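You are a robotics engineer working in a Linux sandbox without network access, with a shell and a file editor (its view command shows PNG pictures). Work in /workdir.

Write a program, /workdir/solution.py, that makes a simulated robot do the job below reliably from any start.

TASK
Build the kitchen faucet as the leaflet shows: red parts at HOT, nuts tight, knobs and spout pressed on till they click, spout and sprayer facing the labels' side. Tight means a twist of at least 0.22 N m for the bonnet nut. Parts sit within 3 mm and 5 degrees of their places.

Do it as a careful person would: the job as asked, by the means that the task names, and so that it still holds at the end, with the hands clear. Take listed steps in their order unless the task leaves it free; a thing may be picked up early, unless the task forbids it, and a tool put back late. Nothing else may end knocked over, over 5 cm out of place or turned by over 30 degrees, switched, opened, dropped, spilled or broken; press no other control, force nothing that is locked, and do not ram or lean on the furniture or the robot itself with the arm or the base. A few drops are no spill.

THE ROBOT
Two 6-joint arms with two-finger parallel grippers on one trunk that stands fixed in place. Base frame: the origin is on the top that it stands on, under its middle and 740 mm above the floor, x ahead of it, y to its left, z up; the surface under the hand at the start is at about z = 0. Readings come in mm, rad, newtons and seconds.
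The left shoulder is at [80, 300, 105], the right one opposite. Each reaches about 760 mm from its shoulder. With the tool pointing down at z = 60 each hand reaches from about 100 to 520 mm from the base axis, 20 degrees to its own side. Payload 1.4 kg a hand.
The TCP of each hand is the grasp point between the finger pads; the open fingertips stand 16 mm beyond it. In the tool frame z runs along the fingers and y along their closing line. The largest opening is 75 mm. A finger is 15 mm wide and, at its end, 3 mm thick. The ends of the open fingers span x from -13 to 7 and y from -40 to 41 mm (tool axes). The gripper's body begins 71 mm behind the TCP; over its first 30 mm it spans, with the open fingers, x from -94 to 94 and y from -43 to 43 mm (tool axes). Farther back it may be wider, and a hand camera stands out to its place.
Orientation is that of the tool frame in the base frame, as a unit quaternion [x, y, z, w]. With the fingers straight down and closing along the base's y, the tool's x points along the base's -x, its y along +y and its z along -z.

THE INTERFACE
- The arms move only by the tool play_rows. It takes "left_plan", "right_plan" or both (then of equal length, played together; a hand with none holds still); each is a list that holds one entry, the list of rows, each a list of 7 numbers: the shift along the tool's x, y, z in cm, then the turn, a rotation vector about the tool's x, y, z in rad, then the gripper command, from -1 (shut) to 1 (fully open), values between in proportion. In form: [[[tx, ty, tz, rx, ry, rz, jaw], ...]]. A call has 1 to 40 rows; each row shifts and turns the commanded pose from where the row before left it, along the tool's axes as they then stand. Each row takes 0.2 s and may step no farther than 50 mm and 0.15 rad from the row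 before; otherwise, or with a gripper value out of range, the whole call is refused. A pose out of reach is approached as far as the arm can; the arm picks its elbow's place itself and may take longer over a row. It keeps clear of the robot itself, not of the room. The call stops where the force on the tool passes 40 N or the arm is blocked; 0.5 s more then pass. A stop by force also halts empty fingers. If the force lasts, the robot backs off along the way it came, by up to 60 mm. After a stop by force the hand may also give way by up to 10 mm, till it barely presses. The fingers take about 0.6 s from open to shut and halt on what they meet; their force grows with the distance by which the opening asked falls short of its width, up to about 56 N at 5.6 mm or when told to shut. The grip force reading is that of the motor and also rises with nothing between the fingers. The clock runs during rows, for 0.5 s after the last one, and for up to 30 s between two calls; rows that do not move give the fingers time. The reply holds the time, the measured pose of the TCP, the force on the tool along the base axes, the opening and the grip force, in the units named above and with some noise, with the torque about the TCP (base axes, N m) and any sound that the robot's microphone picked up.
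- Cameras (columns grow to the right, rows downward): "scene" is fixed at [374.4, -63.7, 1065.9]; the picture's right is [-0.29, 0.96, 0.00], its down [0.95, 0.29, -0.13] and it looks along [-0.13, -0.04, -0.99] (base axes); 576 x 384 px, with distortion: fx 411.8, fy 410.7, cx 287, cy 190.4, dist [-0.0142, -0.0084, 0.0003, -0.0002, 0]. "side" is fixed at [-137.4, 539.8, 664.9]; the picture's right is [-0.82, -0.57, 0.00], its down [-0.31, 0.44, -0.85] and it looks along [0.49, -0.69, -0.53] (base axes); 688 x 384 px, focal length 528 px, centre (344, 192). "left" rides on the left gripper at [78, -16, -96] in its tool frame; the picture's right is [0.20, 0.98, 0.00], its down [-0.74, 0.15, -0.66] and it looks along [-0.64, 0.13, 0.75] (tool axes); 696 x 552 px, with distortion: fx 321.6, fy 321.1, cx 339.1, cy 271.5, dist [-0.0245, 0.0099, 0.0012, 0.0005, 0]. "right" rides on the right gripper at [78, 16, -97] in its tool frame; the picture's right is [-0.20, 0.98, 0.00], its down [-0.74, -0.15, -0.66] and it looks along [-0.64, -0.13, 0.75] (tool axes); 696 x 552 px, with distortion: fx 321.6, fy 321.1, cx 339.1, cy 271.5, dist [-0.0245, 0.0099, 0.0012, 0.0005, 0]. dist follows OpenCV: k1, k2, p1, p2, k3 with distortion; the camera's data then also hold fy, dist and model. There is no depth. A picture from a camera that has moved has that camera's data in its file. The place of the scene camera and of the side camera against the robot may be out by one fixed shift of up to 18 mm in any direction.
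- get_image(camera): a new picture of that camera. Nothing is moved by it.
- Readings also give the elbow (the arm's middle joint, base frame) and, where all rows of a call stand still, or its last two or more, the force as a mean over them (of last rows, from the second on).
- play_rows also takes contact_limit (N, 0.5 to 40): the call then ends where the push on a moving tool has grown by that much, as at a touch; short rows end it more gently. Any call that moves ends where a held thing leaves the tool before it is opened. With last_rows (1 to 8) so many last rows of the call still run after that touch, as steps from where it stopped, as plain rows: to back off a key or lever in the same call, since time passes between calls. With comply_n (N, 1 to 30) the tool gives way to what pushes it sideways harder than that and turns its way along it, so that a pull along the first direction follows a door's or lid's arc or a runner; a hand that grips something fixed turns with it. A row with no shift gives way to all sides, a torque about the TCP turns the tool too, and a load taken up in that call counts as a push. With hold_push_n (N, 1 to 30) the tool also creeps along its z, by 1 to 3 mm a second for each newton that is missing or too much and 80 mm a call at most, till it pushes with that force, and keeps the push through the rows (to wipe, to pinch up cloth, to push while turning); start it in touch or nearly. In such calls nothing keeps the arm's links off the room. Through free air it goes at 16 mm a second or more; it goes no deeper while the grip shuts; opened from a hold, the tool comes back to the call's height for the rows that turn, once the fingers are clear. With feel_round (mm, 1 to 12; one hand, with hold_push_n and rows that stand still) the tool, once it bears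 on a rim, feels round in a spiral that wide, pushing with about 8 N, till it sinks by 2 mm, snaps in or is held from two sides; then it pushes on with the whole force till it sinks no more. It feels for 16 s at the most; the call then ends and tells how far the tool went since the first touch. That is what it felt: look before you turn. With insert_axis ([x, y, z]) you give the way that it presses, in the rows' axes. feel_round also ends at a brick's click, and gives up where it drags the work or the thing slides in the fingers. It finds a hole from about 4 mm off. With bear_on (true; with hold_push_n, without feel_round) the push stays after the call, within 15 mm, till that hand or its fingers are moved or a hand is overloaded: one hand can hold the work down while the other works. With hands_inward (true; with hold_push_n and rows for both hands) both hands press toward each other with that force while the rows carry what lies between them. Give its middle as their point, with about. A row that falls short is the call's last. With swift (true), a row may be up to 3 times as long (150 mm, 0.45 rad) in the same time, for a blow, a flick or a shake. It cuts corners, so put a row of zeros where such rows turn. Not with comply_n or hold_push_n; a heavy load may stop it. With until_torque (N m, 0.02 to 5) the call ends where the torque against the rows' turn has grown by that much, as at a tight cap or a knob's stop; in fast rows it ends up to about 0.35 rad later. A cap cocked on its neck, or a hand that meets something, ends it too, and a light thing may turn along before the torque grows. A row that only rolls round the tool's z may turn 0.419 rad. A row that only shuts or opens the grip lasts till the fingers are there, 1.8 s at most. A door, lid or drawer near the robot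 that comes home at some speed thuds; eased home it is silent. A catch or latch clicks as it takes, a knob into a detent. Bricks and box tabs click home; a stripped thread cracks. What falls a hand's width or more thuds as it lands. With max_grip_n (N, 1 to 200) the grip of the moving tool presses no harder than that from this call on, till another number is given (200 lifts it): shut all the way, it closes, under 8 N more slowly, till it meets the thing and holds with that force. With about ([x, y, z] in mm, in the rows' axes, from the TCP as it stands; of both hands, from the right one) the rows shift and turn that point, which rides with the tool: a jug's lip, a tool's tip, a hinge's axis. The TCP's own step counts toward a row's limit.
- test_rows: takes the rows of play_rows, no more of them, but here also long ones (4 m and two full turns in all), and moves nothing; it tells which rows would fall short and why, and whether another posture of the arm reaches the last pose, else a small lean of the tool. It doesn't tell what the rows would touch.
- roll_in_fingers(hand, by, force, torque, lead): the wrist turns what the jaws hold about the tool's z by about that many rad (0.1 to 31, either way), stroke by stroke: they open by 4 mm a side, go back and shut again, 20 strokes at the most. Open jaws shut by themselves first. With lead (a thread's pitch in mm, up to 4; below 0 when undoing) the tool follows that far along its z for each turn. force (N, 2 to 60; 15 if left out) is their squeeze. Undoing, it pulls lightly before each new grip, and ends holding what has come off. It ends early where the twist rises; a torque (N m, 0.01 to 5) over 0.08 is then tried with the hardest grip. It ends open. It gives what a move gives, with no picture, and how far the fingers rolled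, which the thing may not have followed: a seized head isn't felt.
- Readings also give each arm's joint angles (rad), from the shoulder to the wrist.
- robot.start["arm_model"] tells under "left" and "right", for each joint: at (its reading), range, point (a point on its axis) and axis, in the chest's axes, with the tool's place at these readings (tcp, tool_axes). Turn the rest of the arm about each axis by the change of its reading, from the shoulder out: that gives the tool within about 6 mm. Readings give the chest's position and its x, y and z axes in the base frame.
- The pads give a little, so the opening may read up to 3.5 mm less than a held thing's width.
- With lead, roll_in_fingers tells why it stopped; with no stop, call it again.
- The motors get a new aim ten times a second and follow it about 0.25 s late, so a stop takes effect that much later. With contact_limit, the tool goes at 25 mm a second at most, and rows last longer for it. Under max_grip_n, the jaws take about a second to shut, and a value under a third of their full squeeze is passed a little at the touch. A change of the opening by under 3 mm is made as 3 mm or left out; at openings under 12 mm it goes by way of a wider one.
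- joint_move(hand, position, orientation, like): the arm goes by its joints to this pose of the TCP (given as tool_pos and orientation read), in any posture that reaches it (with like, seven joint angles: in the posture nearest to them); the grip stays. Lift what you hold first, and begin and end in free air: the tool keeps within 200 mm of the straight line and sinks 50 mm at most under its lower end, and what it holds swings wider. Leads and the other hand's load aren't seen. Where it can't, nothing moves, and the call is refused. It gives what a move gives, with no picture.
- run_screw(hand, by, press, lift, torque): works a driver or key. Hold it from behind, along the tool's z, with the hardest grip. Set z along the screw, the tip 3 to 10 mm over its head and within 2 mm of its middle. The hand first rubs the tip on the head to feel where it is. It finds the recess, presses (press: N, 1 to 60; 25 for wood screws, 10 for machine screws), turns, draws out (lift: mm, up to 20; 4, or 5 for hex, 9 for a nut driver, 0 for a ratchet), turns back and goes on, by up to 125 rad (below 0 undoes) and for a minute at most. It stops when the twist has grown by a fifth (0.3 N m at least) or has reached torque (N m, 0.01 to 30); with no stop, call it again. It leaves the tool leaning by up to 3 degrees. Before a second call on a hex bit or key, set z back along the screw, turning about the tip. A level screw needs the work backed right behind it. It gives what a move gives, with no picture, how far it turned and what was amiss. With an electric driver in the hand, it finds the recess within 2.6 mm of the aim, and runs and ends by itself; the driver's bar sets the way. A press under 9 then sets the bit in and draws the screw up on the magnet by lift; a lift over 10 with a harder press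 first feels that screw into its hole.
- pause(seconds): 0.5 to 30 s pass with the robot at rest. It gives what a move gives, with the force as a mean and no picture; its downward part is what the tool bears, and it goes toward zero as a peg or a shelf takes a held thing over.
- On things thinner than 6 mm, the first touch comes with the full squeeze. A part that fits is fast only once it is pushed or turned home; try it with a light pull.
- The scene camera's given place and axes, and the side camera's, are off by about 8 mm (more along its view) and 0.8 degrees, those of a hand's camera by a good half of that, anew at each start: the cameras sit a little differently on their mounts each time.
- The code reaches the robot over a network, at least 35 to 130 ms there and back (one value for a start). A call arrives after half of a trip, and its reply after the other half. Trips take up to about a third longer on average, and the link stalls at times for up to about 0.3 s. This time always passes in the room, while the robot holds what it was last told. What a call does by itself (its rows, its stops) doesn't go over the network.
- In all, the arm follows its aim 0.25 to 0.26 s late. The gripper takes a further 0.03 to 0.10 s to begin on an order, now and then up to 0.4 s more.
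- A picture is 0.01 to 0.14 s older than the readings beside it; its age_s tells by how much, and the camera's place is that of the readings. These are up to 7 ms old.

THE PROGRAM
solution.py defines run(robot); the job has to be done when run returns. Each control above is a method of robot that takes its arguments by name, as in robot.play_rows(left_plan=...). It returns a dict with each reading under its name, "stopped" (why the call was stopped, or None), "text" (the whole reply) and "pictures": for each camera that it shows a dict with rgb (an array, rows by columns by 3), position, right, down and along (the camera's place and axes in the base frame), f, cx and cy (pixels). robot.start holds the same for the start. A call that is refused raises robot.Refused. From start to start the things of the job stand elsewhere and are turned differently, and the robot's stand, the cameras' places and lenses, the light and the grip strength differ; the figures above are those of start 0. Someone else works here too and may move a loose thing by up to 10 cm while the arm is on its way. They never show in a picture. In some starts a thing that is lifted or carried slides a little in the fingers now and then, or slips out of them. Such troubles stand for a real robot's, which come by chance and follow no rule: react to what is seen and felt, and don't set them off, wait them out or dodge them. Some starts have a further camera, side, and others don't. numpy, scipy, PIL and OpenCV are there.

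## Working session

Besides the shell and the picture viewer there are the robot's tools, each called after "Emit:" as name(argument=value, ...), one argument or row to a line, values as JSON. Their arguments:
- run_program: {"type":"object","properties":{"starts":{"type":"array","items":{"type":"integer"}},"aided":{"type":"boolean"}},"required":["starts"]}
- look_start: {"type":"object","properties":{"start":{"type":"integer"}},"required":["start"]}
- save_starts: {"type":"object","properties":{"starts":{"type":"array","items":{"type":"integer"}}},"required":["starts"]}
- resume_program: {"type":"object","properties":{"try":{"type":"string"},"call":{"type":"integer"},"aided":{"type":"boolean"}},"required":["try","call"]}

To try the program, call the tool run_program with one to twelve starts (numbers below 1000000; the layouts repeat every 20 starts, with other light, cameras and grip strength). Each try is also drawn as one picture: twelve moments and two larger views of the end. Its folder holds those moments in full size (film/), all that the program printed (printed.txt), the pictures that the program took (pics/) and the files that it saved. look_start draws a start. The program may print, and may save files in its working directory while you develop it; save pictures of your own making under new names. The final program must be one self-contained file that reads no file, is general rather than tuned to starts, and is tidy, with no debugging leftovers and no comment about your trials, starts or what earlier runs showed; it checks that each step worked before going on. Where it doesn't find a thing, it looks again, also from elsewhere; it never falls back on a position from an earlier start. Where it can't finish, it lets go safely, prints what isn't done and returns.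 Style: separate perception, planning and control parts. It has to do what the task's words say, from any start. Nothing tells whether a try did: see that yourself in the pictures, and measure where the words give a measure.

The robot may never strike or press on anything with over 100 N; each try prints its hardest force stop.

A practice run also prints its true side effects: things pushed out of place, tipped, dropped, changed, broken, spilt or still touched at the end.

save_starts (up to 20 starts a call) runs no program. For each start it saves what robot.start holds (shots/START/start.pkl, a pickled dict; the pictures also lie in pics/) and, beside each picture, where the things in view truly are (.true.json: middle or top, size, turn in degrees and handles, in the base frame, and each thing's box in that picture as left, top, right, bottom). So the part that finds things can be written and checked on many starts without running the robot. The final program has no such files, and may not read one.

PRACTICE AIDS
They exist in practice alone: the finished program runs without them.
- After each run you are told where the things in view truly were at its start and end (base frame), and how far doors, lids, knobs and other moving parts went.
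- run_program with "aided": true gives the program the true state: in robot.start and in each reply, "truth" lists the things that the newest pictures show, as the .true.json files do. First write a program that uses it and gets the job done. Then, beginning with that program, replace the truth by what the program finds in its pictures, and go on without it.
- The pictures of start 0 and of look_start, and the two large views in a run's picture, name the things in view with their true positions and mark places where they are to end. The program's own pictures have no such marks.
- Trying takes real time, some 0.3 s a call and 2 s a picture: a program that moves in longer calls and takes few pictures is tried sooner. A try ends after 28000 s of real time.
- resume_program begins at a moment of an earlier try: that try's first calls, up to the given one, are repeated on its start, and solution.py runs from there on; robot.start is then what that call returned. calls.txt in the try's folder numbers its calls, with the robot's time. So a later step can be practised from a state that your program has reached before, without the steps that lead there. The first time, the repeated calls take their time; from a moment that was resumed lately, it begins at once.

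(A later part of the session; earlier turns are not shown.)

```bash
cd /workdir && cat src/70_job.py
```

```text
# ======================================================================================
# Control: looking, taking and setting down
# ======================================================================================

class Placing:
    """A held part and the pose on a parent that it is to reach."""

    def __init__(self, world, part, parent, goal):
        self.world, self.part, self.parent, self.goal, self.hold = world, part, parent, goal, world.seat(part)

    def outdated(self):
        """Whether the part has since turned so far in the fingers that the hand can't follow it without a new plan."""
        return np.linalg.norm(difference(self.world.seat(self.part), self.hold)[3:]) > 15 * DEG

    def offset(self, unknowns=None):
        """Where the part is, seen from its goal."""
        return (inverse(self.world.frame(self.parent, unknowns) @ self.goal) @ self.world.frame(self.part, unknowns))[:3, 3]

    def tool(self, height, aside=np.zeros(3), turned=np.eye(4)):
        """The tool's pose that has the part so high over its goal."""
        hold = self.hold if self.outdated() else self.world.seat(self.part)
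        return pose(aside + height * UP) @ self.world.frame(self.parent) @ self.goal @ turned @ inverse(hold)

    def search(self):
        """Places to try, beside the goal: a camera is least sure along its line of sight."""
        ahead = unit((self.world.frame(self.part) - self.world.camera(self.world.postures[self.part.parent]))[:3, 3] * [1, 1, 0])
        pattern = np.array([(0, 0), (0, 0), (1, 0), (-1, 0), (0, 1), (0, -1), (2, 0), (-2, 0)])
        return 1.8 * pattern @ [ahead, np.cross(UP, ahead)]

    def entered(self):
        """Whether the part has come to rest in its seat. That, or a rest on the rim, says more about where it is."""
        offset, entry = self.offset(), self.part.entry
        if np.linalg.norm(offset[:2]) > 8:
            return False
        inside = offset[2] < max(entry - 6, entry / 2)
        if inside:
            self.world.belief.learn(lambda x: self.offset(x)[:2], np.zeros(2), 0.5)
        elif offset[2] < entry + 6:
            self.world.belief.learn(lambda x: self.offset(x)[2:], np.array([entry]), 0.5)
        return inside

    def rocking(self, size, rise=0.0):
        """Poses of the tool that rock the part about its axis and a little across it, rising by so much."""
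        angles, reach = np.linspace(0, 2 * np.pi, 10 + 8 * size), np.linalg.norm(self.part.points[:, :2], axis=1).max()
        turns = size * np.c_[0.01 * np.sin(2 * angles), 0.01 * np.sin(3 * angles), 1.5 / reach * np.sin(angles)]
        heights = self.offset()[2] + np.linspace(0, rise, len(turns))
        return [self.tool(height, turned=spin(*vector)) for height, vector in zip(heights, turns)]


class Handler:
    """Moves parts with whichever arm suits, one arm at a time."""
    HOLD_DOUBT = np.array([1.2, 0.5, 1.2, 1.2 * DEG, 2 * DEG, 1.5 * DEG])
    ON_SEAT = doubt(0.3, 0.5, 0.3, 2), doubt(2, 4, 2, 10)
    ON_TABLE = doubt(2, 0, 0, 2), doubt(12, 0.5, 0.5, 15)

    def __init__(self, robot, kit):
        self.world, self.kit = World(robot.start), kit
        self.arms = {hand: Arm(robot, self.world, hand) for hand in HANDS}
        self.finder, self.planner = Finder(self.world, kit), Planner(self.world)
        self.surveys, self.stale, self.seated, self.origins, self.holder_failed = 0, True, set(), {}, False

    def travel(self, arm, goal, opening=None):
        opening = arm.opening if opening is None else opening
        postures, rooms = zip(*Space(self.world, arm.hand).route(goal, max(arm.gap(), opening)))
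        if min(rooms) < -6:
            raise Mishap("there is no free way")
        arm.opening = opening
        arm.follow(postures, [np.clip(15 + room, 15, 45) for room in rooms])

    def park(self, hand):
        if np.abs(self.world.joints(hand) - parked(hand)).max() > 0.1:
            self.travel(self.arms[hand], parked(hand), None if self.world.held_by(hand) else FULL_GAP)

    def use(self, hand):
        self.park(OTHER[hand])
        return self.arms[hand]

    def look_round(self):
        """Views of the whole table from both hands' cameras."""
        views, first = [], self.surveys == 0
        for hand in sorted(HANDS, key=lambda hand: np.abs(self.world.joints(hand) - parked(hand)).max() < 0.1):
            arm, postures, pictures = self.arms[hand], survey_postures(hand, self.surveys), []
            if first:
                arm.follow(raised(hand, self.world.joints(hand), (80, 160, 230)))
            else:
                self.travel(arm, postures[0], FULL_GAP)
            for posture in postures:
                arm.follow([posture])
                pictures.append(arm.picture())
            if first:
                self.world.measure_mount(hand, pictures)
            views += [self.world.view(hand, picture) for picture in pictures]
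        self.surveys += 1
        return views

    def survey(self, part):
        """Looks over the table, a second time if a thing has gone missing, and closely at a part if that is in doubt."""
        views = self.look_round()
        if not self.finder.take_stock(views):
            views += self.look_round()
            self.finder.take_stock(views)
        self.stale = False
        if part in self.finder.doubted:
            self.inspect(part, views)

    def go_to_see(self, part, frame, eyes):
        """Brings a hand's camera near a part's pose, elsewhere than the eyes before; adds its place to them."""
        choice = self.planner.viewing(carry(frame, part.shape.middle), 70 + part.shape.radius, eyes)
        if not np.isfinite(choice.cost):
            raise Mishap(f"no camera gets near the {part.name}")
        arm = self.use(choice.hand)
        self.travel(arm, arm.readings_for(choice.goal), FULL_GAP)
        eyes.append(self.world.camera(self.world.postures[arm.hand])[:3, 3])
        return arm

    def inspect(self, part, views):
        """Looks at a part that may have fallen from one side after another, until two searches agree."""
        world, finder, eyes = self.world, self.finder, []
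        for _ in range(5):
            frame = world.frame(part) if part in world.things else pose(finder.last[part][:3, 3] * [1, 1, 0])
            arm = self.go_to_see(part, frame, eyes)
            finder.lose(part)
            views.append(self.watch(arm))
            found = finder.find(part, views)
            finder.map_clutter(views)
            if found and len(eyes) > 1 and part.lies_alike(frame, world.frame(part)):
                finder.doubted.remove(part)
                return
        raise Mishap(f"how the {part.name} lies is not clear")

    def watch(self, arm, focus=None, strict=True):
        """Takes a picture and measures what is held, what is near the hand, and the thing of interest, which must show."""
        world, view, held = self.world, arm.look(), self.world.held_by(arm.hand)
        if held:
            self.check_hold(arm, view, held)
        for thing in sorted(world.things, key=lambda thing: (thing is not self.kit.body, thing.parent is None)):
            near = thing.shape.distance(carry(inverse(world.frame(thing)), arm.pose()[None, :3, 3]), 200)[0] < 170
            if near and thing not in (held, focus) and world.sight(view, thing) > 0.2:
                loose = thing.parent is None and thing is not self.kit.body
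                if loose:
                    world.belief.loosen(thing, doubt(1, 0, 0, 1))
                fit = world.measure(view, thing)
                self.stale |= loose and fit.share > 0.6 and fit.support < 0.35
        if focus and not self.refit(view, focus, self.ON_SEAT if focus.parent else self.ON_TABLE):
            if strict and world.sight(view, focus) > 0.15:
                self.finder.doubted.add(focus)
                raise Mishap(f"the {focus.name} is not where it was")
        return view

    def refit(self, view, thing, spreads):
        """Measures a thing that may have moved; tells whether it was found."""
        found = self.world.follow(view, thing, spreads)
        keyed = thing in self.kit.keyed and (thing.parent in HANDS or thing.parent is None and upright(self.world.frame(thing)))
        if found and keyed and self.world.better_yaw(view, thing):
            self.world.follow(view, thing, [spreads[0] + doubt(0, 0, 0, 3)])
        return found

    def check_hold(self, arm, view, part):
        """Measures how a part sits in the fingers: it may have slid, or swung about their closing line."""
        if not arm.holds(part):
            raise Mishap(f"the {part.name} has left the fingers")
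        self.world.pair(view, part)
        wide = self.HOLD_DOUBT * [4, 1, 4, 1, 3, 2]
        if not self.refit(view, part, (self.HOLD_DOUBT / 2, wide, wide * [2, 1, 2, 2, 1.5, 1.5])):
            hold = self.world.seat(part)
            frames = [spin(y=angle) @ hold for angle in np.arange(-48, 49, 12) * DEG]
            if not locate(self.world, part, [Guesses(frames, wide)], [view], Finder.LEAST, arm.hand):
                self.world.put(part, hold, self.HOLD_DOUBT, arm.hand)

    def over(self, arm, part, tool):
        """Postures that lead straight up from a pose of the tool until the fingers are clear of a part."""
        top = carry(self.world.frame(part), part.points)[:, 2].max()
        height = max(top + 18 - carry(tool, FINGER_TIP)[2], 30)
        return raised(arm.hand, arm.readings_for(tool), np.linspace(0, height, int(height / 30) + 2)[1:])

    def reach(self, part, plan, place=None):
        """Brings the open jaws round a part as a plan chooses; the plan is made anew after each look from above."""
        def target():
            return (place() if place else self.world.frame(part)) @ choice.grip.tool @ shift(y=choice.grip.aside)

        def turn_from(tool):
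            return np.linalg.norm(difference(target(), tool)[3:])

        choice = plan()
        for number in range(4):
            if not np.isfinite(choice.cost):
                break
            arm, self.planner.tried = self.use(choice.hand), (choice.hand, part, target())
            self.travel(arm, self.over(arm, part, target())[-1], part.opening)
            self.watch(arm, part, part not in self.seated)
            before, choice = target(), plan()
            if not np.isfinite(choice.cost) or choice.hand != arm.hand or (number < 2 and turn_from(before) > 35 * DEG):
                continue
            way, self.planner.tried = self.over(arm, part, target()), (choice.hand, part, target())
            self.travel(arm, way[-1])
            for joints in way[-2::-1]:
                arm.line(self.world.tool(Posture(arm.hand, joints)))
            hover, before = self.world.tool(Posture(arm.hand, way[0])) @ inverse(target()), target()
            arm.settle(hover @ target(), 1.5)
            self.watch(arm, part, part not in self.seated)
            if turn_from(before) > 15 * DEG:
                choice = plan()
                continue
            arm.settle(hover @ target(), 1.2)
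            if arm.feel_to(target()) > 5:
                raise Mishap(f"the fingers met something at the {part.name}")
            return arm, choice
        raise Mishap(f"no hand gets at the {part.name}")

    def close_on(self, arm, part, grip, force=200.0):
        arm.snapped = False
        arm.set_opening(0, force)
        if abs(arm.gap() - part.width - grip.wider) > 4:
            self.finder.doubted.add(part)
            raise Mishap(f"the jaws missed the {part.name}")

    def take(self, part, plan):
        """Grips a part; from then on it rides with the hand."""
        arm, choice = self.reach(part, plan)
        self.close_on(arm, part, choice.grip)
        hold, self.world.held_views = inverse(arm.pose()) @ self.world.frame(part), []
        self.world.put(part, shift(y=-(hold @ choice.grip.tool)[1, 3]) @ hold, self.HOLD_DOUBT, arm.hand)
        return arm, choice

    def lift(self, arm, part, parent):
        """Lifts a part that stood on a parent; from under an edge it is first drawn out. Tells whether it came."""
        way, hold = np.zeros(3) if parent else Space(self.world, arm.hand).way_out(part), self.world.seat(part)
        stood = pose(way) @ self.world.frame(part)
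        height = part.rise if upright(stood) and stood[2, 3] < 5 else max(part.rise, part.clear)
        if way.any() and not arm.drag(way):
            return False
        arm.borne = part.weight
        arm.line(shift(z=height) @ stood @ inverse(hold), 6.0)
        self.watch(arm)
        moved, tip = inverse(hold) @ self.world.seat(part), carry(inverse(hold), FINGER_TIP)
        slid = np.linalg.norm(carry(moved @ spin(z=-heading(moved)), tip) - tip) > 6
        if slid:
            arm.feel_to(stood @ inverse(hold))
        return not slid

    def draw_out(self, arm, part):
        """Rocks a part up out of its hole; the light holder comes along while it cants. Tells whether it came alone."""
        world, holder = self.world, self.kit.holder
        placing = Placing(world, part, None, pose(world.frame(part)[:3, 3]) @ spin(z=heading(world.frame(part))))
        stood, arm.borne = holder in world.things and world.frame(holder), part.weight
        if stood is not False:
            self.origins[part] = inverse(stood) @ placing.goal
        for size in (2, 3, 4):
            for rise in (8, 14):
                arm.trace(placing.rocking(size, rise))
            arm.line(placing.tool(part.clear + 4), 6.0)
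            view = self.watch(arm)
            if stood is False or not self.refit(view, holder, (doubt(3, 0.3, 0.3, 3), doubt(6, 18, 3, 6))):
                return True
            risen = carry(world.frame(holder), holder.points)[:, 2].min() > 6 or tilt(world.frame(holder)) > 6 * DEG
            if not risen:
                return True
            arm.feel_to(placing.tool(0))
            world.put(holder, stood, doubt(4, 0.1, 0.1, 4))
        return False

    def pick_up(self, part, goals):
        """Takes a part in a grip that suits some goals, and lifts it clear of where it stood."""
        parent = part.parent
        arm, _ = self.take(part, lambda: self.planner.carrying(part, goals))
        in_hole = not part.stands and tilt(self.world.frame(part)) < 40 * DEG
        if not (self.draw_out(arm, part) if in_hole else self.lift(arm, part, parent)):
            self.let_go(arm, part, self.world.frame(part))
            raise Mishap(f"the {part.name} is stuck, or slid in the fingers")
        return arm

    def carry_over(self, arm, part, goals):
        """Brings the held part over the handiest of some goals, and looks at it there."""
        hold = self.world.seat(part)
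        costs = self.planner.placing_costs(arm.hand, part, inverse(hold)[None], goals)[0]
        if not np.isfinite(costs).any():
            raise Mishap(f"the {part.name} can't be set down as it is held")
        goal, lean = np.unravel_index(costs.argmin(), costs.shape)
        placing = Placing(self.world, part, goals.parent, goals.frames[goal] @ inverse(hold) @ LEANS[lean] @ hold)
        self.travel(arm, raised(arm.hand, arm.readings_for(placing.tool(part.clear)), (0, 16))[-1])
        self.watch(arm)
        return placing, goals.frames[goal]

    def set_down(self, arm, part, goals):
        """Lowers the held part into one of some goals, choosing anew if it turns in the fingers; gives its pose there."""
        for _ in range(4):
            placing, goal = self.carry_over(arm, part, goals)
            if placing.outdated():
                continue
            arm.line(placing.tool(part.clear if goals.parent else 10))
            if self.insert(arm, placing) if goals.parent else arm.feel_to(placing.tool(-2), 3.5) < 15:
                return self.world.frame(goals.parent) @ goal
            arm.line(placing.tool(part.clear))
            if not placing.outdated():
                break
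        raise Mishap(f"the {part.name} does not go into its place")

    def insert(self, arm, placing):
        """Lines a part up by sight and lowers it; where it lands on the rim it is lifted and tried again nearby."""
        hover = placing.part.entry + 6
        for number, aside in enumerate(placing.search()):
            arm.line(placing.tool(hover, aside))
            for tolerance in (0.7,) if number else (1.5, 0.7):
                arm.settle(placing.tool(hover, aside), tolerance)
                self.watch(arm)
            if placing.outdated():
                break
            arm.settle(placing.tool(hover, aside), 0.7)
            if np.linalg.norm(difference(arm.pose(), placing.tool(hover, aside)) * [1, 1, 0.3, 100, 100, 100]) > 8:
                self.stale = True
                break
            for size in range(4):
                if size:
                    arm.trace(placing.rocking(size), -5 * UP, until_torque=0.25)
                arm.feel_to(placing.tool(-2, aside * (size == 0)), 3.5)
                self.watch(arm)
                if not placing.entered():
                    break
                if placing.offset()[2] < 2.4:
                    return True
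        return False

    def let_go(self, arm, part, frame, parent=None):
        """Leaves the held part where it should now be on a parent, and looks at it as the fingers draw clear."""
        arm.borne = 0.0
        arm.bear_down(0.0)
        self.world.put(part, frame, doubt(1, 1.5, 1, 3) if parent else doubt(2, 0.3, 0.3, 3), parent)
        arm.set_opening(max(part.parting, arm.gap() + 8))
        centres, radii = gripper_balls(arm.hand, round(arm.opening))
        rising = inverse(self.world.frame(part)) @ np.array([shift(z=height) for height in range(10, 90, 8)]) @ arm.pose()
        if not part.stands and (part.shape.distance(carry(rising, centres), 40) - radii).min() < 0:
            arm.line(arm.pose() @ shift(z=-35), 10.0)
        way = self.over(arm, part, arm.pose())
        for number, joints in enumerate(way):
            arm.line(self.world.tool(Posture(arm.hand, joints)), 10.0)
            if number == 0:
                self.watch(arm, part)

    def put_away(self, arm, part):
        """Gives the held part a safe place: a free hole of the holder if it needs one, or a free spot of the table."""
        holes, self.holder_failed = [] if part.stands or self.holder_failed else self.finder.holes(), True
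        goals = (self.planner.holder_places(part, self.kit.holder, holes, self.origins) if holes
                 else self.planner.resting_places(part))
        frame = self.set_down(arm, part, goals)
        self.holder_failed = False
        if not upright(frame):
            self.finder.doubted.add(part)
        self.let_go(arm, part, frame)

    def back_off(self, arm):
        """After a mishap: opens an empty hand a little, and lifts it straight out of wherever it is."""
        arm.borne = 0.0
        arm.bear_down(0.0)
        if arm.opening == 0:
            arm.set_opening(min(arm.gap() + 12, FULL_GAP))
        for joints in raised(arm.hand, self.world.joints(arm.hand), (20, 45)) if arm.pose()[2, 3] < 280 else ():
            arm.line(self.world.tool(Posture(arm.hand, joints)), 10.0)


def swung(axis, tool, angle, pace):
    """Poses that turn a tool about the z of a frame, by at most pace rad each."""
    angles = np.linspace(0, angle, int(np.ceil(abs(angle) / pace)) + 1)[1:]
    return [axis @ spin(z=yaw) @ inverse(axis) @ tool for yaw in angles]


# ======================================================================================
# The job
# ======================================================================================

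class Builder(Handler):
    """Goes through the leaflet's steps, checking each, and trying it again where it failed."""
    SNUG, TIGHT, TRIES = 0.15, 0.45, 10

    def __init__(self, robot):
        super().__init__(robot, Kit())
        self.depths, self.faced = {}, set()

    def offset(self, part):
        """How far a part is off its seat: across and up in mm, leaning and turned in rad."""
        error = inverse(self.world.frame(self.kit.body) @ part.seat) @ self.world.frame(part)
        yaw = wrap(heading(error), part.symmetry) if part.symmetry else 0.0
        return np.linalg.norm(error[:2, 3]), error[2, 3] + self.depths.get(part, 0.0), tilt(error), yaw

    def home(self, part):
        """The pose on the body that a part has if it sits right, turned as it is now."""
        yaw = heading(inverse(self.world.frame(self.kit.body)) @ self.world.frame(part))
        return part.seat @ shift(z=-self.depths.get(part, 0.0)) @ spin(z=yaw)

    def accept(self, part):
        """Tells whether a part sits right; if so, it serves as a landmark from then on."""
        across, up, lean, _ = self.offset(part)
        right = across < 3 and abs(up) < 3.5 and lean < 5 * DEG
        if right:
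            self.world.put(part, self.home(part), doubt(0.4, 1, 0.5, 1.5), self.kit.body)
            self.finder.doubted.discard(part)
        return right

    def leave(self, arm, part):
        """Lets go of a part on its seat and checks that it sits right."""
        self.seated.add(part)
        if arm.snapped:
            self.depths[part] = self.kit.SNAP_TRAVEL
        self.let_go(arm, part, self.home(part), self.kit.body)
        if not self.accept(part):
            raise Mishap(f"the {part.name} does not sit right")

    def confirm(self, part):
        """Looks at a seated part from one side after another until it shows sitting right; else it is in doubt."""
        eyes = []
        for _ in range(3):
            view = self.watch(self.go_to_see(part, self.world.frame(part), eyes))
            if self.refit(view, part, self.ON_SEAT) and self.accept(part):
                return
        self.finder.doubted.add(part)

    def seat(self, part):
        """Brings a part onto its seat, unless it is there; by way of the table if no hand can do that at once."""
        if part in self.seated and self.accept(part):
            return
        self.seated.discard(part)
        self.faced.discard(part)
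        self.depths.pop(part, None)
        goals = Goals(self.kit.body, part.seat @ part.turns)
        if not part.stands:
            goals = Goals(self.kit.body, part.seat @ ALL_TURNS, (YAWS > 0) + 0.3 * np.abs(wrap(YAWS)))
        self.relay(part, goals)
        arm = self.pick_up(part, goals)
        self.set_down(arm, part, goals)
        self.leave(arm, part)

    def relay(self, part, goals):
        """Moves a part, or turns it over, on the table where that eases its way to the goals."""
        for _ in range(3):
            direct, fallen = self.planner.carrying(part, goals).cost, not upright(self.world.frame(part))
            if direct < 5:
                return
            stopovers = self.planner.stopovers(part, goals)
            if not len(stopovers.frames) or self.planner.carrying(part, stopovers).cost + 1 >= direct:
                return
            arm = self.pick_up(part, stopovers)
            self.let_go(arm, part, self.set_down(arm, part, stopovers))
            if not fallen:
                return
            self.finder.doubted.add(part)
            self.survey(part)

    def face(self, part):
        """Swivels a seated part until it faces the labels' side: closely at first, as the spout is stiff once pressed on."""
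        for limit in np.linspace(3.5 if part in self.faced else 1, 4, 9) * DEG:
            if abs(self.offset(part)[3]) < limit:
                self.faced.add(part)
                return
            arm, choice = self.take(part, lambda: self.planner.turning(part, self.world.frame(part), -self.offset(part)[3]))
            arm.trace(swung(self.world.frame(part), arm.pose(), choice.goal, 0.08))
            self.leave(arm, part)
        raise Mishap(f"the {part.name} does not face the labels' side")

    def tighten(self, nut):
        """Screws a nut down, stroke by stroke: quickly in a light grip until it is snug, then slowly in a hard one."""
        def axis():
            return self.world.frame(self.kit.body) @ nut.seat @ shift(z=1.5 - self.kit.NUT_TRAVEL)

        def go_back():
            arm.bear_down(0.0)
            arm.set_opening(nut.opening)
            middle = choice.goal / 2
            turned = wrap(heading(inverse(axis()) @ arm.pose() @ inverse(start) @ axis()) - middle) + middle
            self.depths[nut] = min(self.depths.get(nut, 0.0) + abs(turned) * self.kit.NUT_LEAD, self.kit.NUT_TRAVEL)
            arm.trace(swung(axis(), start, turned, 0.13)[-2::-1] + [start])
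            return abs(turned)

        self.world.belief.loosen(nut, doubt(0, 2, 0, 0))
        arm, choice = self.reach(nut, lambda: self.planner.turning(nut, axis(), -210 * DEG), axis)
        start, total, tight = axis() @ choice.grip.tool, 0.0, False
        while total < 12 * np.pi and not tight:
            self.close_on(arm, nut, choice.grip, 25.0)
            snug = not arm.trace(swung(axis(), start, choice.goal, 0.11), -1.5 * UP, until_torque=self.SNUG)
            total += max(go_back(), 0.5)
            if snug:
                self.close_on(arm, nut, choice.grip)
                tight = not arm.trace(swung(axis(), start, max(choice.goal, -0.9), 0.025), -1.5 * UP, until_torque=self.TIGHT)
                total += go_back()
        self.depths[nut] = self.kit.NUT_TRAVEL
        self.leave(arm, nut)
        if not tight:
            raise Mishap("a bonnet nut does not get tight")

    def press(self, part):
        """Presses a seated part down, harder and harder, until it clicks."""
        if part in self.depths:
            return
        arm, _ = self.take(part, lambda: self.planner.pressing(part))
        start = arm.pose()
        for lift in (0, 6):
            if lift and not arm.snapped:
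                arm.line(shift(z=lift) @ start, 3.0, 8 * UP)
                arm.line(start, 3.0)
            for push in np.linspace(0, PRESS, 6)[1:]:
                if not arm.snapped:
                    arm.bear_down(push)
            arm.bear_down(0.0)
        self.leave(arm, part)
        if part not in self.depths:
            raise Mishap(f"the {part.name} does not click")

    def fit(self, part):
        """Does what is left to do of all that the leaflet asks for a part."""
        kit = self.kit
        for step, parts in ((self.seat, kit.parts), (self.tighten, kit.nuts), (self.face, kit.swivelling),
                            (self.press, (*kit.knobs, kit.spout)), (self.face, kit.swivelling)):
            if part in parts:
                step(part)

    def recover(self):
        """Frees the hands after a mishap, without dropping what they hold."""
        for arm in self.arms.values():
            part = self.world.held_by(arm.hand)
            if part and part in self.seated:
                self.leave(arm, part)
            elif part and arm.holds(part):
                self.put_away(arm, part)
            else:
                if part:
                    self.finder.lose(part)
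                    self.finder.doubted.add(part)
                self.stale |= arm.pose()[2, 3] < 280
                self.back_off(arm)

    def attempt(self, part):
        """Fits one part; after a mishap it frees the hands, looks round anew if need be, and tries again."""
        for number in range(self.TRIES):
            try:
                if number:
                    self.recover()
                if part in self.seated and part in self.world.things:
                    self.confirm(part)
                if self.stale or part not in self.world.things or part in self.finder.doubted:
                    self.survey(part)
                if self.kit.body not in self.world.things:
                    self.stale = True
                    raise Mishap("the body is not to be seen")
                if part not in self.world.things:
                    self.finder.doubted.add(part)
                    raise Mishap(f"the {part.name} is not to be seen")
                self.fit(part)
                self.planner.shunned, self.planner.tried = [], None
                return True
            except TROUBLES as trouble:
                print(f"{part.name}: {trouble}")
                self.planner.shun()
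        return False

    def clear_away(self):
        """Frees the hands and parks them."""
        for _ in range(self.TRIES):
            try:
                if any(self.world.held_by(hand) for hand in HANDS):
                    self.recover()
                for hand in HANDS:
                    self.park(hand)
                return
            except TROUBLES as trouble:
                print(f"parking: {trouble}")

    def build(self):
        """Fits the parts in the leaflet's order, and then looks over those that a knock could still have moved."""
        parts = self.kit.parts + self.kit.swivelling
        while parts and self.attempt(parts[0]):
            parts.pop(0)
        self.clear_away()
        print("Not done: " + ", ".join(part.name for part in dict.fromkeys(parts)) if parts else "The faucet is built.")


def run(robot):
    Builder(robot).build()
```

Emit:
run_program(
  starts=[3000,3001,3006,3008,3013,3019],
)

```text
start 3000: the program ran to its end; ended at 971 s after 540 calls; force stops 0; side effects: none; picture: runs/067_start3000/film.png
truly, at the start (base frame, mm): deck plate middle [219.0, -155.0, 13.0], turned 130.0 degrees; red cartridge middle [63.0, -55.0, 27.0], turned 13.0 degrees; blue cartridge middle [349.0, 22.0, 27.0], turned -97.0 degrees; spout ring middle [233.0, -355.0, 8.0], turned -36.0 degrees; side sprayer middle [457.0, -458.0, 60.0], turned 77.0 degrees; bonnet nut middle [249.0, 62.0, 6.0], turned -86.0 degrees; red knob middle [441.0, -144.0, 19.0], turned -178.0 degrees; bonnet nut middle [363.0, 127.0, 6.0], turned -76.0 degrees; blue knob middle [452.0, 14.0, 19.0], turned 61.0 degrees; spout middle [352.0, -420.0, 101.0], turned 162.0 degrees; panel cover middle [345.0, 245.0, 30.0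], turned -180.0 degrees; cover rest middle [345.0, 245.0, 9.0], turned -90.0 degrees; faucet leaflet middle [615.0, -228.0, 133.0], turned -91.0 degrees; parts holder middle [281.0, -461.0, 15.0], turned -108.0 degrees; panel leaflet middle [614.0, 520.0, 133.0], turned -90.0 degrees
truly, at the end (base frame, mm): deck plate middle [376.0, -194.0, 58.0], turned 90.0 degrees; red cartridge middle [375.0, -93.0, 80.0], turned -92.0 degrees; blue cartridge middle [375.0, -297.0, 80.0], turned -93.0 degrees; spout ring middle [375.0, -195.0, 78.0], turned -95.0 degrees; side sprayer middle [369.0, -367.0, 89.0], turned -90.0 degrees; bonnet nut middle [375.0, -297.0, 77.0], turned -176.0 degrees; red knob middle [375.0, -93.0, 107.0], turned -133.0 degrees; bonnet nut middle [375.0, -93.0, 77.0], turned -113.0 degrees; blue knob middle [375.0, -297.0, 107.0], turned 88.0 degrees; spout middle [316.0, -195.0, 149.0], turned -90.0 degrees; parts holder middle [281.0, -462.0, 15.0], turned -108.0 degrees
The faucet is built.

start 3001: the program ran to its end; ended at 1069 s after 570 calls; force stops 0; side effects: none; picture: runs/067_start3001/film.png
truly, at the start (base frame, mm): deck plate middle [294.0, -220.0, 13.0], turned -97.0 degrees; red cartridge middle [228.0, -32.0, 27.0], turned -85.0 degrees; blue cartridge middle [173.0, 104.0, 27.0], turned -179.0 degrees; spout ring middle [247.0, -477.0, 8.0], turned 165.0 degrees; side sprayer middle [167.0, -465.0, 60.0], turned 69.0 degrees; bonnet nut middle [192.0, -113.0, 6.0], turned 23.0 degrees; red knob middle [450.0, -18.0, 19.0], turned 15.0 degrees; bonnet nut middle [169.0, -44.0, 6.0], turned 59.0 degrees; blue knob middle [529.0, 84.0, 19.0], turned -4.0 degrees; spout middle [422.0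, -382.0, 101.0], turned -161.0 degrees; panel cover middle [345.0, 245.0, 30.0], turned -180.0 degrees; cover rest middle [345.0, 245.0, 9.0], turned -90.0 degrees; faucet leaflet middle [606.0, -306.0, 133.0], turned -90.0 degrees; parts holder middle [390.0, -458.0, 15.0], turned -71.0 degrees; panel leaflet middle [614.0, 520.0, 133.0], turned -90.0 degrees
truly, at the end (base frame, mm): deck plate middle [375.0, -196.0, 58.0], turned -90.0 degrees; red cartridge middle [375.0, -94.0, 80.0], turned -93.0 degrees; blue cartridge middle [375.0, -297.0, 80.0], turned 88.0 degrees; spout ring middle [375.0, -195.0, 78.0], turned -105.0 degrees; side sprayer middle [370.0, -367.0, 89.0], turned -91.0 degrees; bonnet nut middle [375.0, -297.0, 77.0], turned -157.0 degrees; red knob middle [375.0, -94.0, 107.0], turned 31.0 degrees; bonnet nut middle [375.0, -93.0, 77.0], turned 83.0 degrees; blue knob middle [375.0, -297.0, 107.0], turned -95.0 degrees; spout middle [316.0, -195.0, 149.0], turned -90.0 degrees; parts holder middle [389.0, -457.0, 15.0], turned -71.0 degrees
The faucet is built.

start 3006: the program ran to its end; ended at 991 s after 532 calls; force stops 0; side effects: none; picture: runs/067_start3006/film.png
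truly, at the start (base frame, mm): deck plate middle [255.0, -90.0, 13.0], turned -91.0 degrees; red cartridge middle [136.0, -14.0, 27.0], turned 162.0 degrees; blue cartridge middle [312.0, -138.0, 27.0], turned 3.0 degrees; spout ring middle [156.0, -229.0, 8.0], turned 108.0 degrees; side sprayer middle [271.0, -384.0, 66.0], turned -12.0 degrees; bonnet nut middle [277.0, 113.0, 6.0], turned 63.0 degrees; red knob middle [350.0, 92.0, 19.0], turned -63.0 degrees; bonnet nut middle [359.0, 214.0, 6.0], turned 15.0 degrees; blue knob middle [438.0, 207.0, 19.0], turned -39.0 degrees; spout middle [359.0, -287.0, 101.0], turned -162.0 degrees; panel cover middle [345.0, 345.0, 30.0], turned -180.0 degrees; cover rest middle [345.0, 345.0, 9.0], turned -90.0 degrees; faucet leaflet middle [569.0, -179.0, 133.0], turned -96.0 degrees; parts holder middle [325.0, -362.0, 15.0], turned -72.0 degrees; panel leaflet middle [614.0, 620.0, 133.0], turned -90.0 degrees
truly, at the end (base frame, mm): deck plate middle [376.0, -94.0, 58.0], turned -90.0 degrees; red cartridge middle [375.0, 7.0, 80.0], turned 87.0 degrees; blue cartridge middle [375.0, -197.0, 80.0], turned -92.0 degrees; spout ring middle [375.0, -94.0, 78.0], turned -147.0 degrees; side sprayer middle [370.0, -267.0, 89.0], turned -90.0 degrees; bonnet nut middle [375.0, -197.0, 77.0], turned 103.0 degrees; red knob middle [375.0, 7.0, 107.0], turned -33.0 degrees; bonnet nut middle [375.0, 7.0, 77.0], turned -123.0 degrees; blue knob middle [375.0, -197.0, 107.0], turned -174.0 degrees; spout middle [316.0, -95.0, 149.0], turned -90.0 degrees; parts holder middle [325.0, -362.0, 15.0], turned -72.0 degrees; panel cover middle [345.0, 345.0, 30.0], turned -180.0 degrees
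The faucet is built.

start 3008: the program ran to its end; ended at 950 s after 503 calls; force stops 0; side effects: none; picture: runs/067_start3008/film.png
truly, at the start (base frame, mm): deck plate middle [245.0, -21.0, 13.0], turned -124.0 degrees; red cartridge middle [419.0, 163.0, 27.0], turned 114.0 degrees; blue cartridge middle [445.0, -38.0, 27.0], turned 103.0 degrees; spout ring middle [213.0, -196.0, 8.0], turned -169.0 degrees; side sprayer middle [222.0, -293.0, 60.0], turned -175.0 degrees; bonnet nut middle [203.0, 143.0, 6.0], turned 111.0 degrees; red knob middle [232.0, 211.0, 19.0], turned 168.0 degrees; bonnet nut middle [304.0, 299.0, 6.0], turned 98.0 degrees; blue knob middle [600.0, 267.0, 19.0], turned 137.0 degrees; spout middle [440.0, -218.0, 101.0], turned -173.0 degrees; parts holder middle [393.0, -285.0, 15.0], turned -83.0 degrees; panel cover middle [345.0, 445.0, 30.0], turned -180.0 degrees; cover rest middle [345.0, 445.0, 9.0], turned -90.0 degrees; faucet leaflet middle [613.0, -15.0, 133.0], turned -89.0 degrees
truly, at the end (base frame, mm): deck plate middle [375.0, 6.0, 58.0], turned -90.0 degrees; red cartridge middle [375.0, 107.0, 80.0], turned 87.0 degrees; blue cartridge middle [375.0, -97.0, 80.0], turned 88.0 degrees; spout ring middle [375.0, 5.0, 78.0], turned 71.0 degrees; side sprayer middle [369.0, -167.0, 89.0], turned -90.0 degrees; bonnet nut middle [375.0, -97.0, 77.0], turned 122.0 degrees; red knob middle [375.0, 107.0, 107.0], turned 48.0 degrees; bonnet nut middle [375.0, 107.0, 77.0], turned 78.0 degrees; blue knob middle [375.0, -97.0, 107.0], turned 137.0 degrees; spout middle [316.0, 5.0, 149.0], turned -90.0 degrees; panel cover middle [345.0, 445.0, 30.0], turned -180.0 degrees; cover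 rest middle [345.0, 445.0, 9.0], turned -90.0 degrees
The faucet is built.

start 3013: the program ran to its end; ended at 1241 s after 628 calls; force stops 0; side effects: none; picture: runs/067_start3013/film.png
truly, at the start (base frame, mm): deck plate middle [162.0, -111.0, 13.0], turned 75.0 degrees; red cartridge middle [420.0, -16.0, 27.0], turned 169.0 degrees; blue cartridge middle [78.0, 52.0, 27.0], turned 8.0 degrees; spout ring middle [175.0, -294.0, 8.0], turned 78.0 degrees; side sprayer middle [338.0, -497.0, 60.0], turned 112.0 degrees; bonnet nut middle [197.0, 79.0, 6.0], turned -71.0 degrees; red knob middle [397.0, 55.0, 19.0], turned 148.0 degrees; bonnet nut middle [133.0, 152.0, 6.0], turned -9.0 degrees; blue knob middle [283.0, 151.0, 19.0], turned -145.0 degrees; spout middle [363.0, -332.0, 101.0], turned -160.0 degrees; panel cover middle [295.0, 295.0, 30.0], turned -180.0 degrees; cover rest middle [295.0, 295.0, 9.0], turned -90.0 degrees; parts holder middle [332.0, -408.0, 15.0], turned -70.0 degrees; faucet leaflet middle [568.0, -135.0, 133.0], turned -90.0 degrees; panel leaflet middle [564.0, 570.0, 133.0], turned -90.0 degrees
truly, at the end (base frame, mm): deck plate middle [326.0, -146.0, 58.0], turned 90.0 degrees; red cartridge middle [325.0, -44.0, 80.0], turned 88.0 degrees; blue cartridge middle [325.0, -247.0, 80.0], turned -93.0 degrees; spout ring middle [325.0, -145.0, 78.0], turned -147.0 degrees; side sprayer middle [320.0, -317.0, 89.0], turned -90.0 degrees; bonnet nut middle [325.0, -247.0, 77.0], turned -121.0 degrees; red knob middle [325.0, -44.0, 107.0], turned 104.0 degrees; bonnet nut middle [325.0, -43.0, 77.0], turned -11.0 degrees; blue knob middle [325.0, -247.0, 107.0], turned 79.0 degrees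; spout middle [266.0, -145.0, 149.0], turned -90.0 degrees; parts holder middle [332.0, -408.0, 15.0], turned -70.0 degrees; panel cover middle [295.0, 295.0, 30.0], turned -180.0 degrees
The faucet is built.

start 3019: the program ran to its end; ended at 1053 s after 536 calls; force stops 0; side effects: none; picture: runs/067_start3019/film.png
truly, at the start (base frame, mm): deck plate middle [271.0, -187.0, 13.0], turned -96.0 degrees; red cartridge middle [156.0, -175.0, 27.0], turned -41.0 degrees; blue cartridge middle [175.0, -54.0, 27.0], turned 123.0 degrees; spout ring middle [151.0, -301.0, 8.0], turned 90.0 degrees; side sprayer middle [178.0, -443.0, 66.0], turned -55.0 degrees; bonnet nut middle [171.0, 19.0, 6.0], turned -28.0 degrees; red knob middle [423.0, -21.0, 19.0], turned -102.0 degrees; bonnet nut middle [165.0, 99.0, 6.0], turned 177.0 degrees; blue knob middle [538.0, 32.0, 19.0], turned 58.0 degrees; spout middle [308.0, -431.0, 101.0], turned 155.0 degrees; panel cover middle [345.0, 245.0, 30.0], turned -180.0 degrees; cover rest middle [345.0, 245.0, 9.0], turned -90.0 degrees; faucet leaflet middle [571.0, -295.0, 133.0], turned -93.0 degrees; parts holder middle [232.0, -463.0, 15.0], turned -115.0 degrees; panel leaflet middle [614.0, 520.0, 133.0], turned -90.0 degrees
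truly, at the end (base frame, mm): deck plate middle [375.0, -195.0, 58.0], turned -90.0 degrees; red cartridge middle [375.0, -94.0, 80.0], turned -93.0 degrees; blue cartridge middle [375.0, -297.0, 80.0], turned 87.0 degrees; spout ring middle [375.0, -195.0, 78.0], turned -136.0 degrees; side sprayer middle [370.0, -367.0, 89.0], turned -90.0 degrees; bonnet nut middle [375.0, -297.0, 77.0], turned 149.0 degrees; red knob middle [375.0, -94.0, 107.0], turned -102.0 degrees; bonnet nut middle [375.0, -93.0, 77.0], turned -137.0 degrees; blue knob middle [375.0, -297.0, 107.0], turned 15.0 degrees; spout middle [316.0, -194.0, 149.0], turned -91.0 degrees; parts holder middle [232.0, -463.0, 15.0], turned -115.0 degrees
red cartridge: the red cartridge is stuck, or slid in the fingers
The faucet is built.
```

View /workdir/runs/067_start3019/film.png

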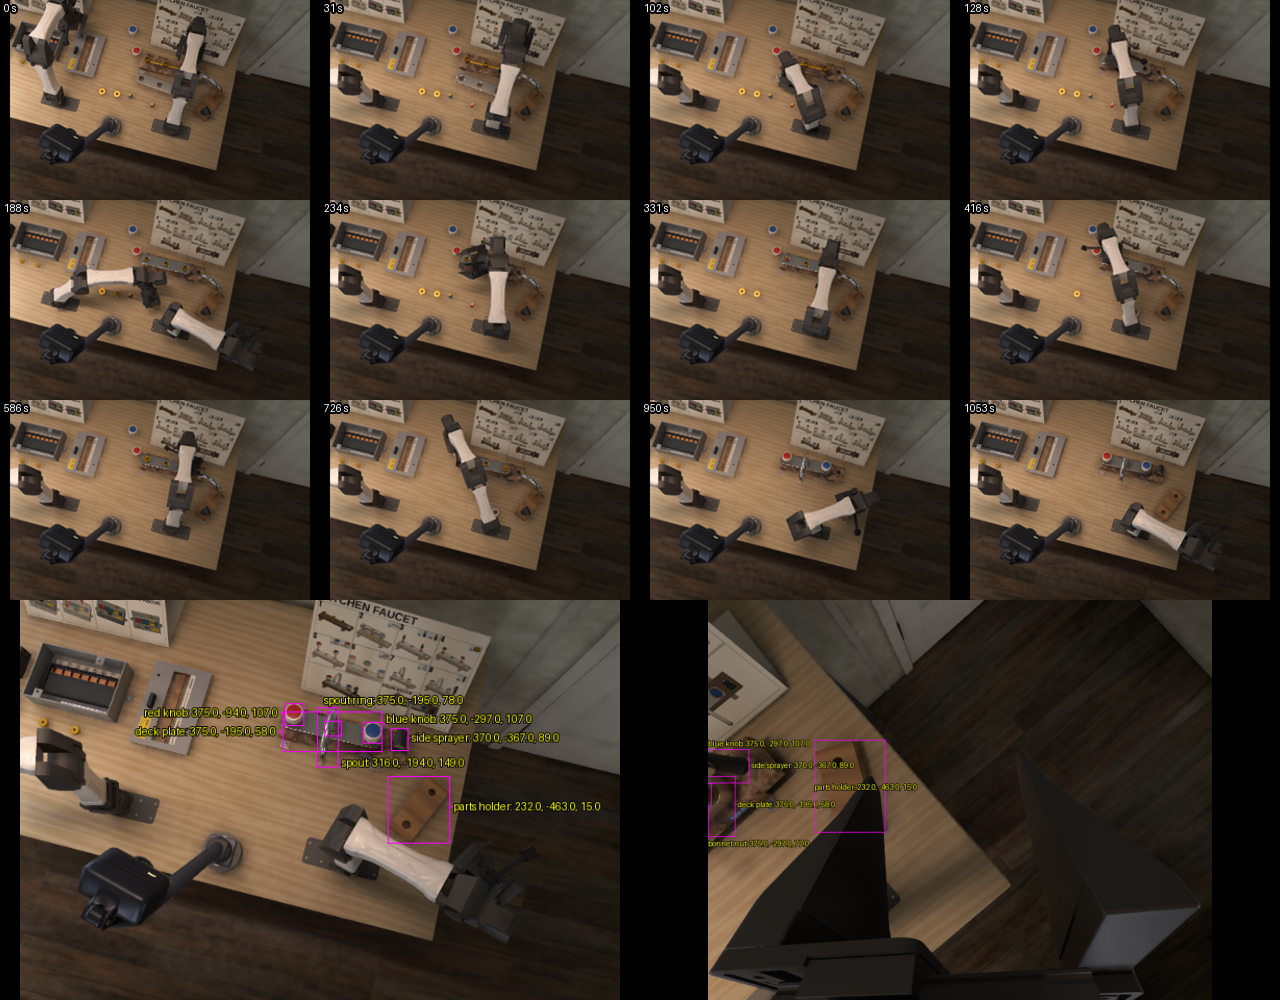

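```bash
cd /workdir; ls runs/067_start3019 | head; grep -c . runs/067_start3019/calls.txt; grep -i "heard" runs/067_start30*/calls.txt | cut -c1-200 | head -40
```

```text
calls.txt
film
film.png
pics
printed.txt
solution.py
536
```

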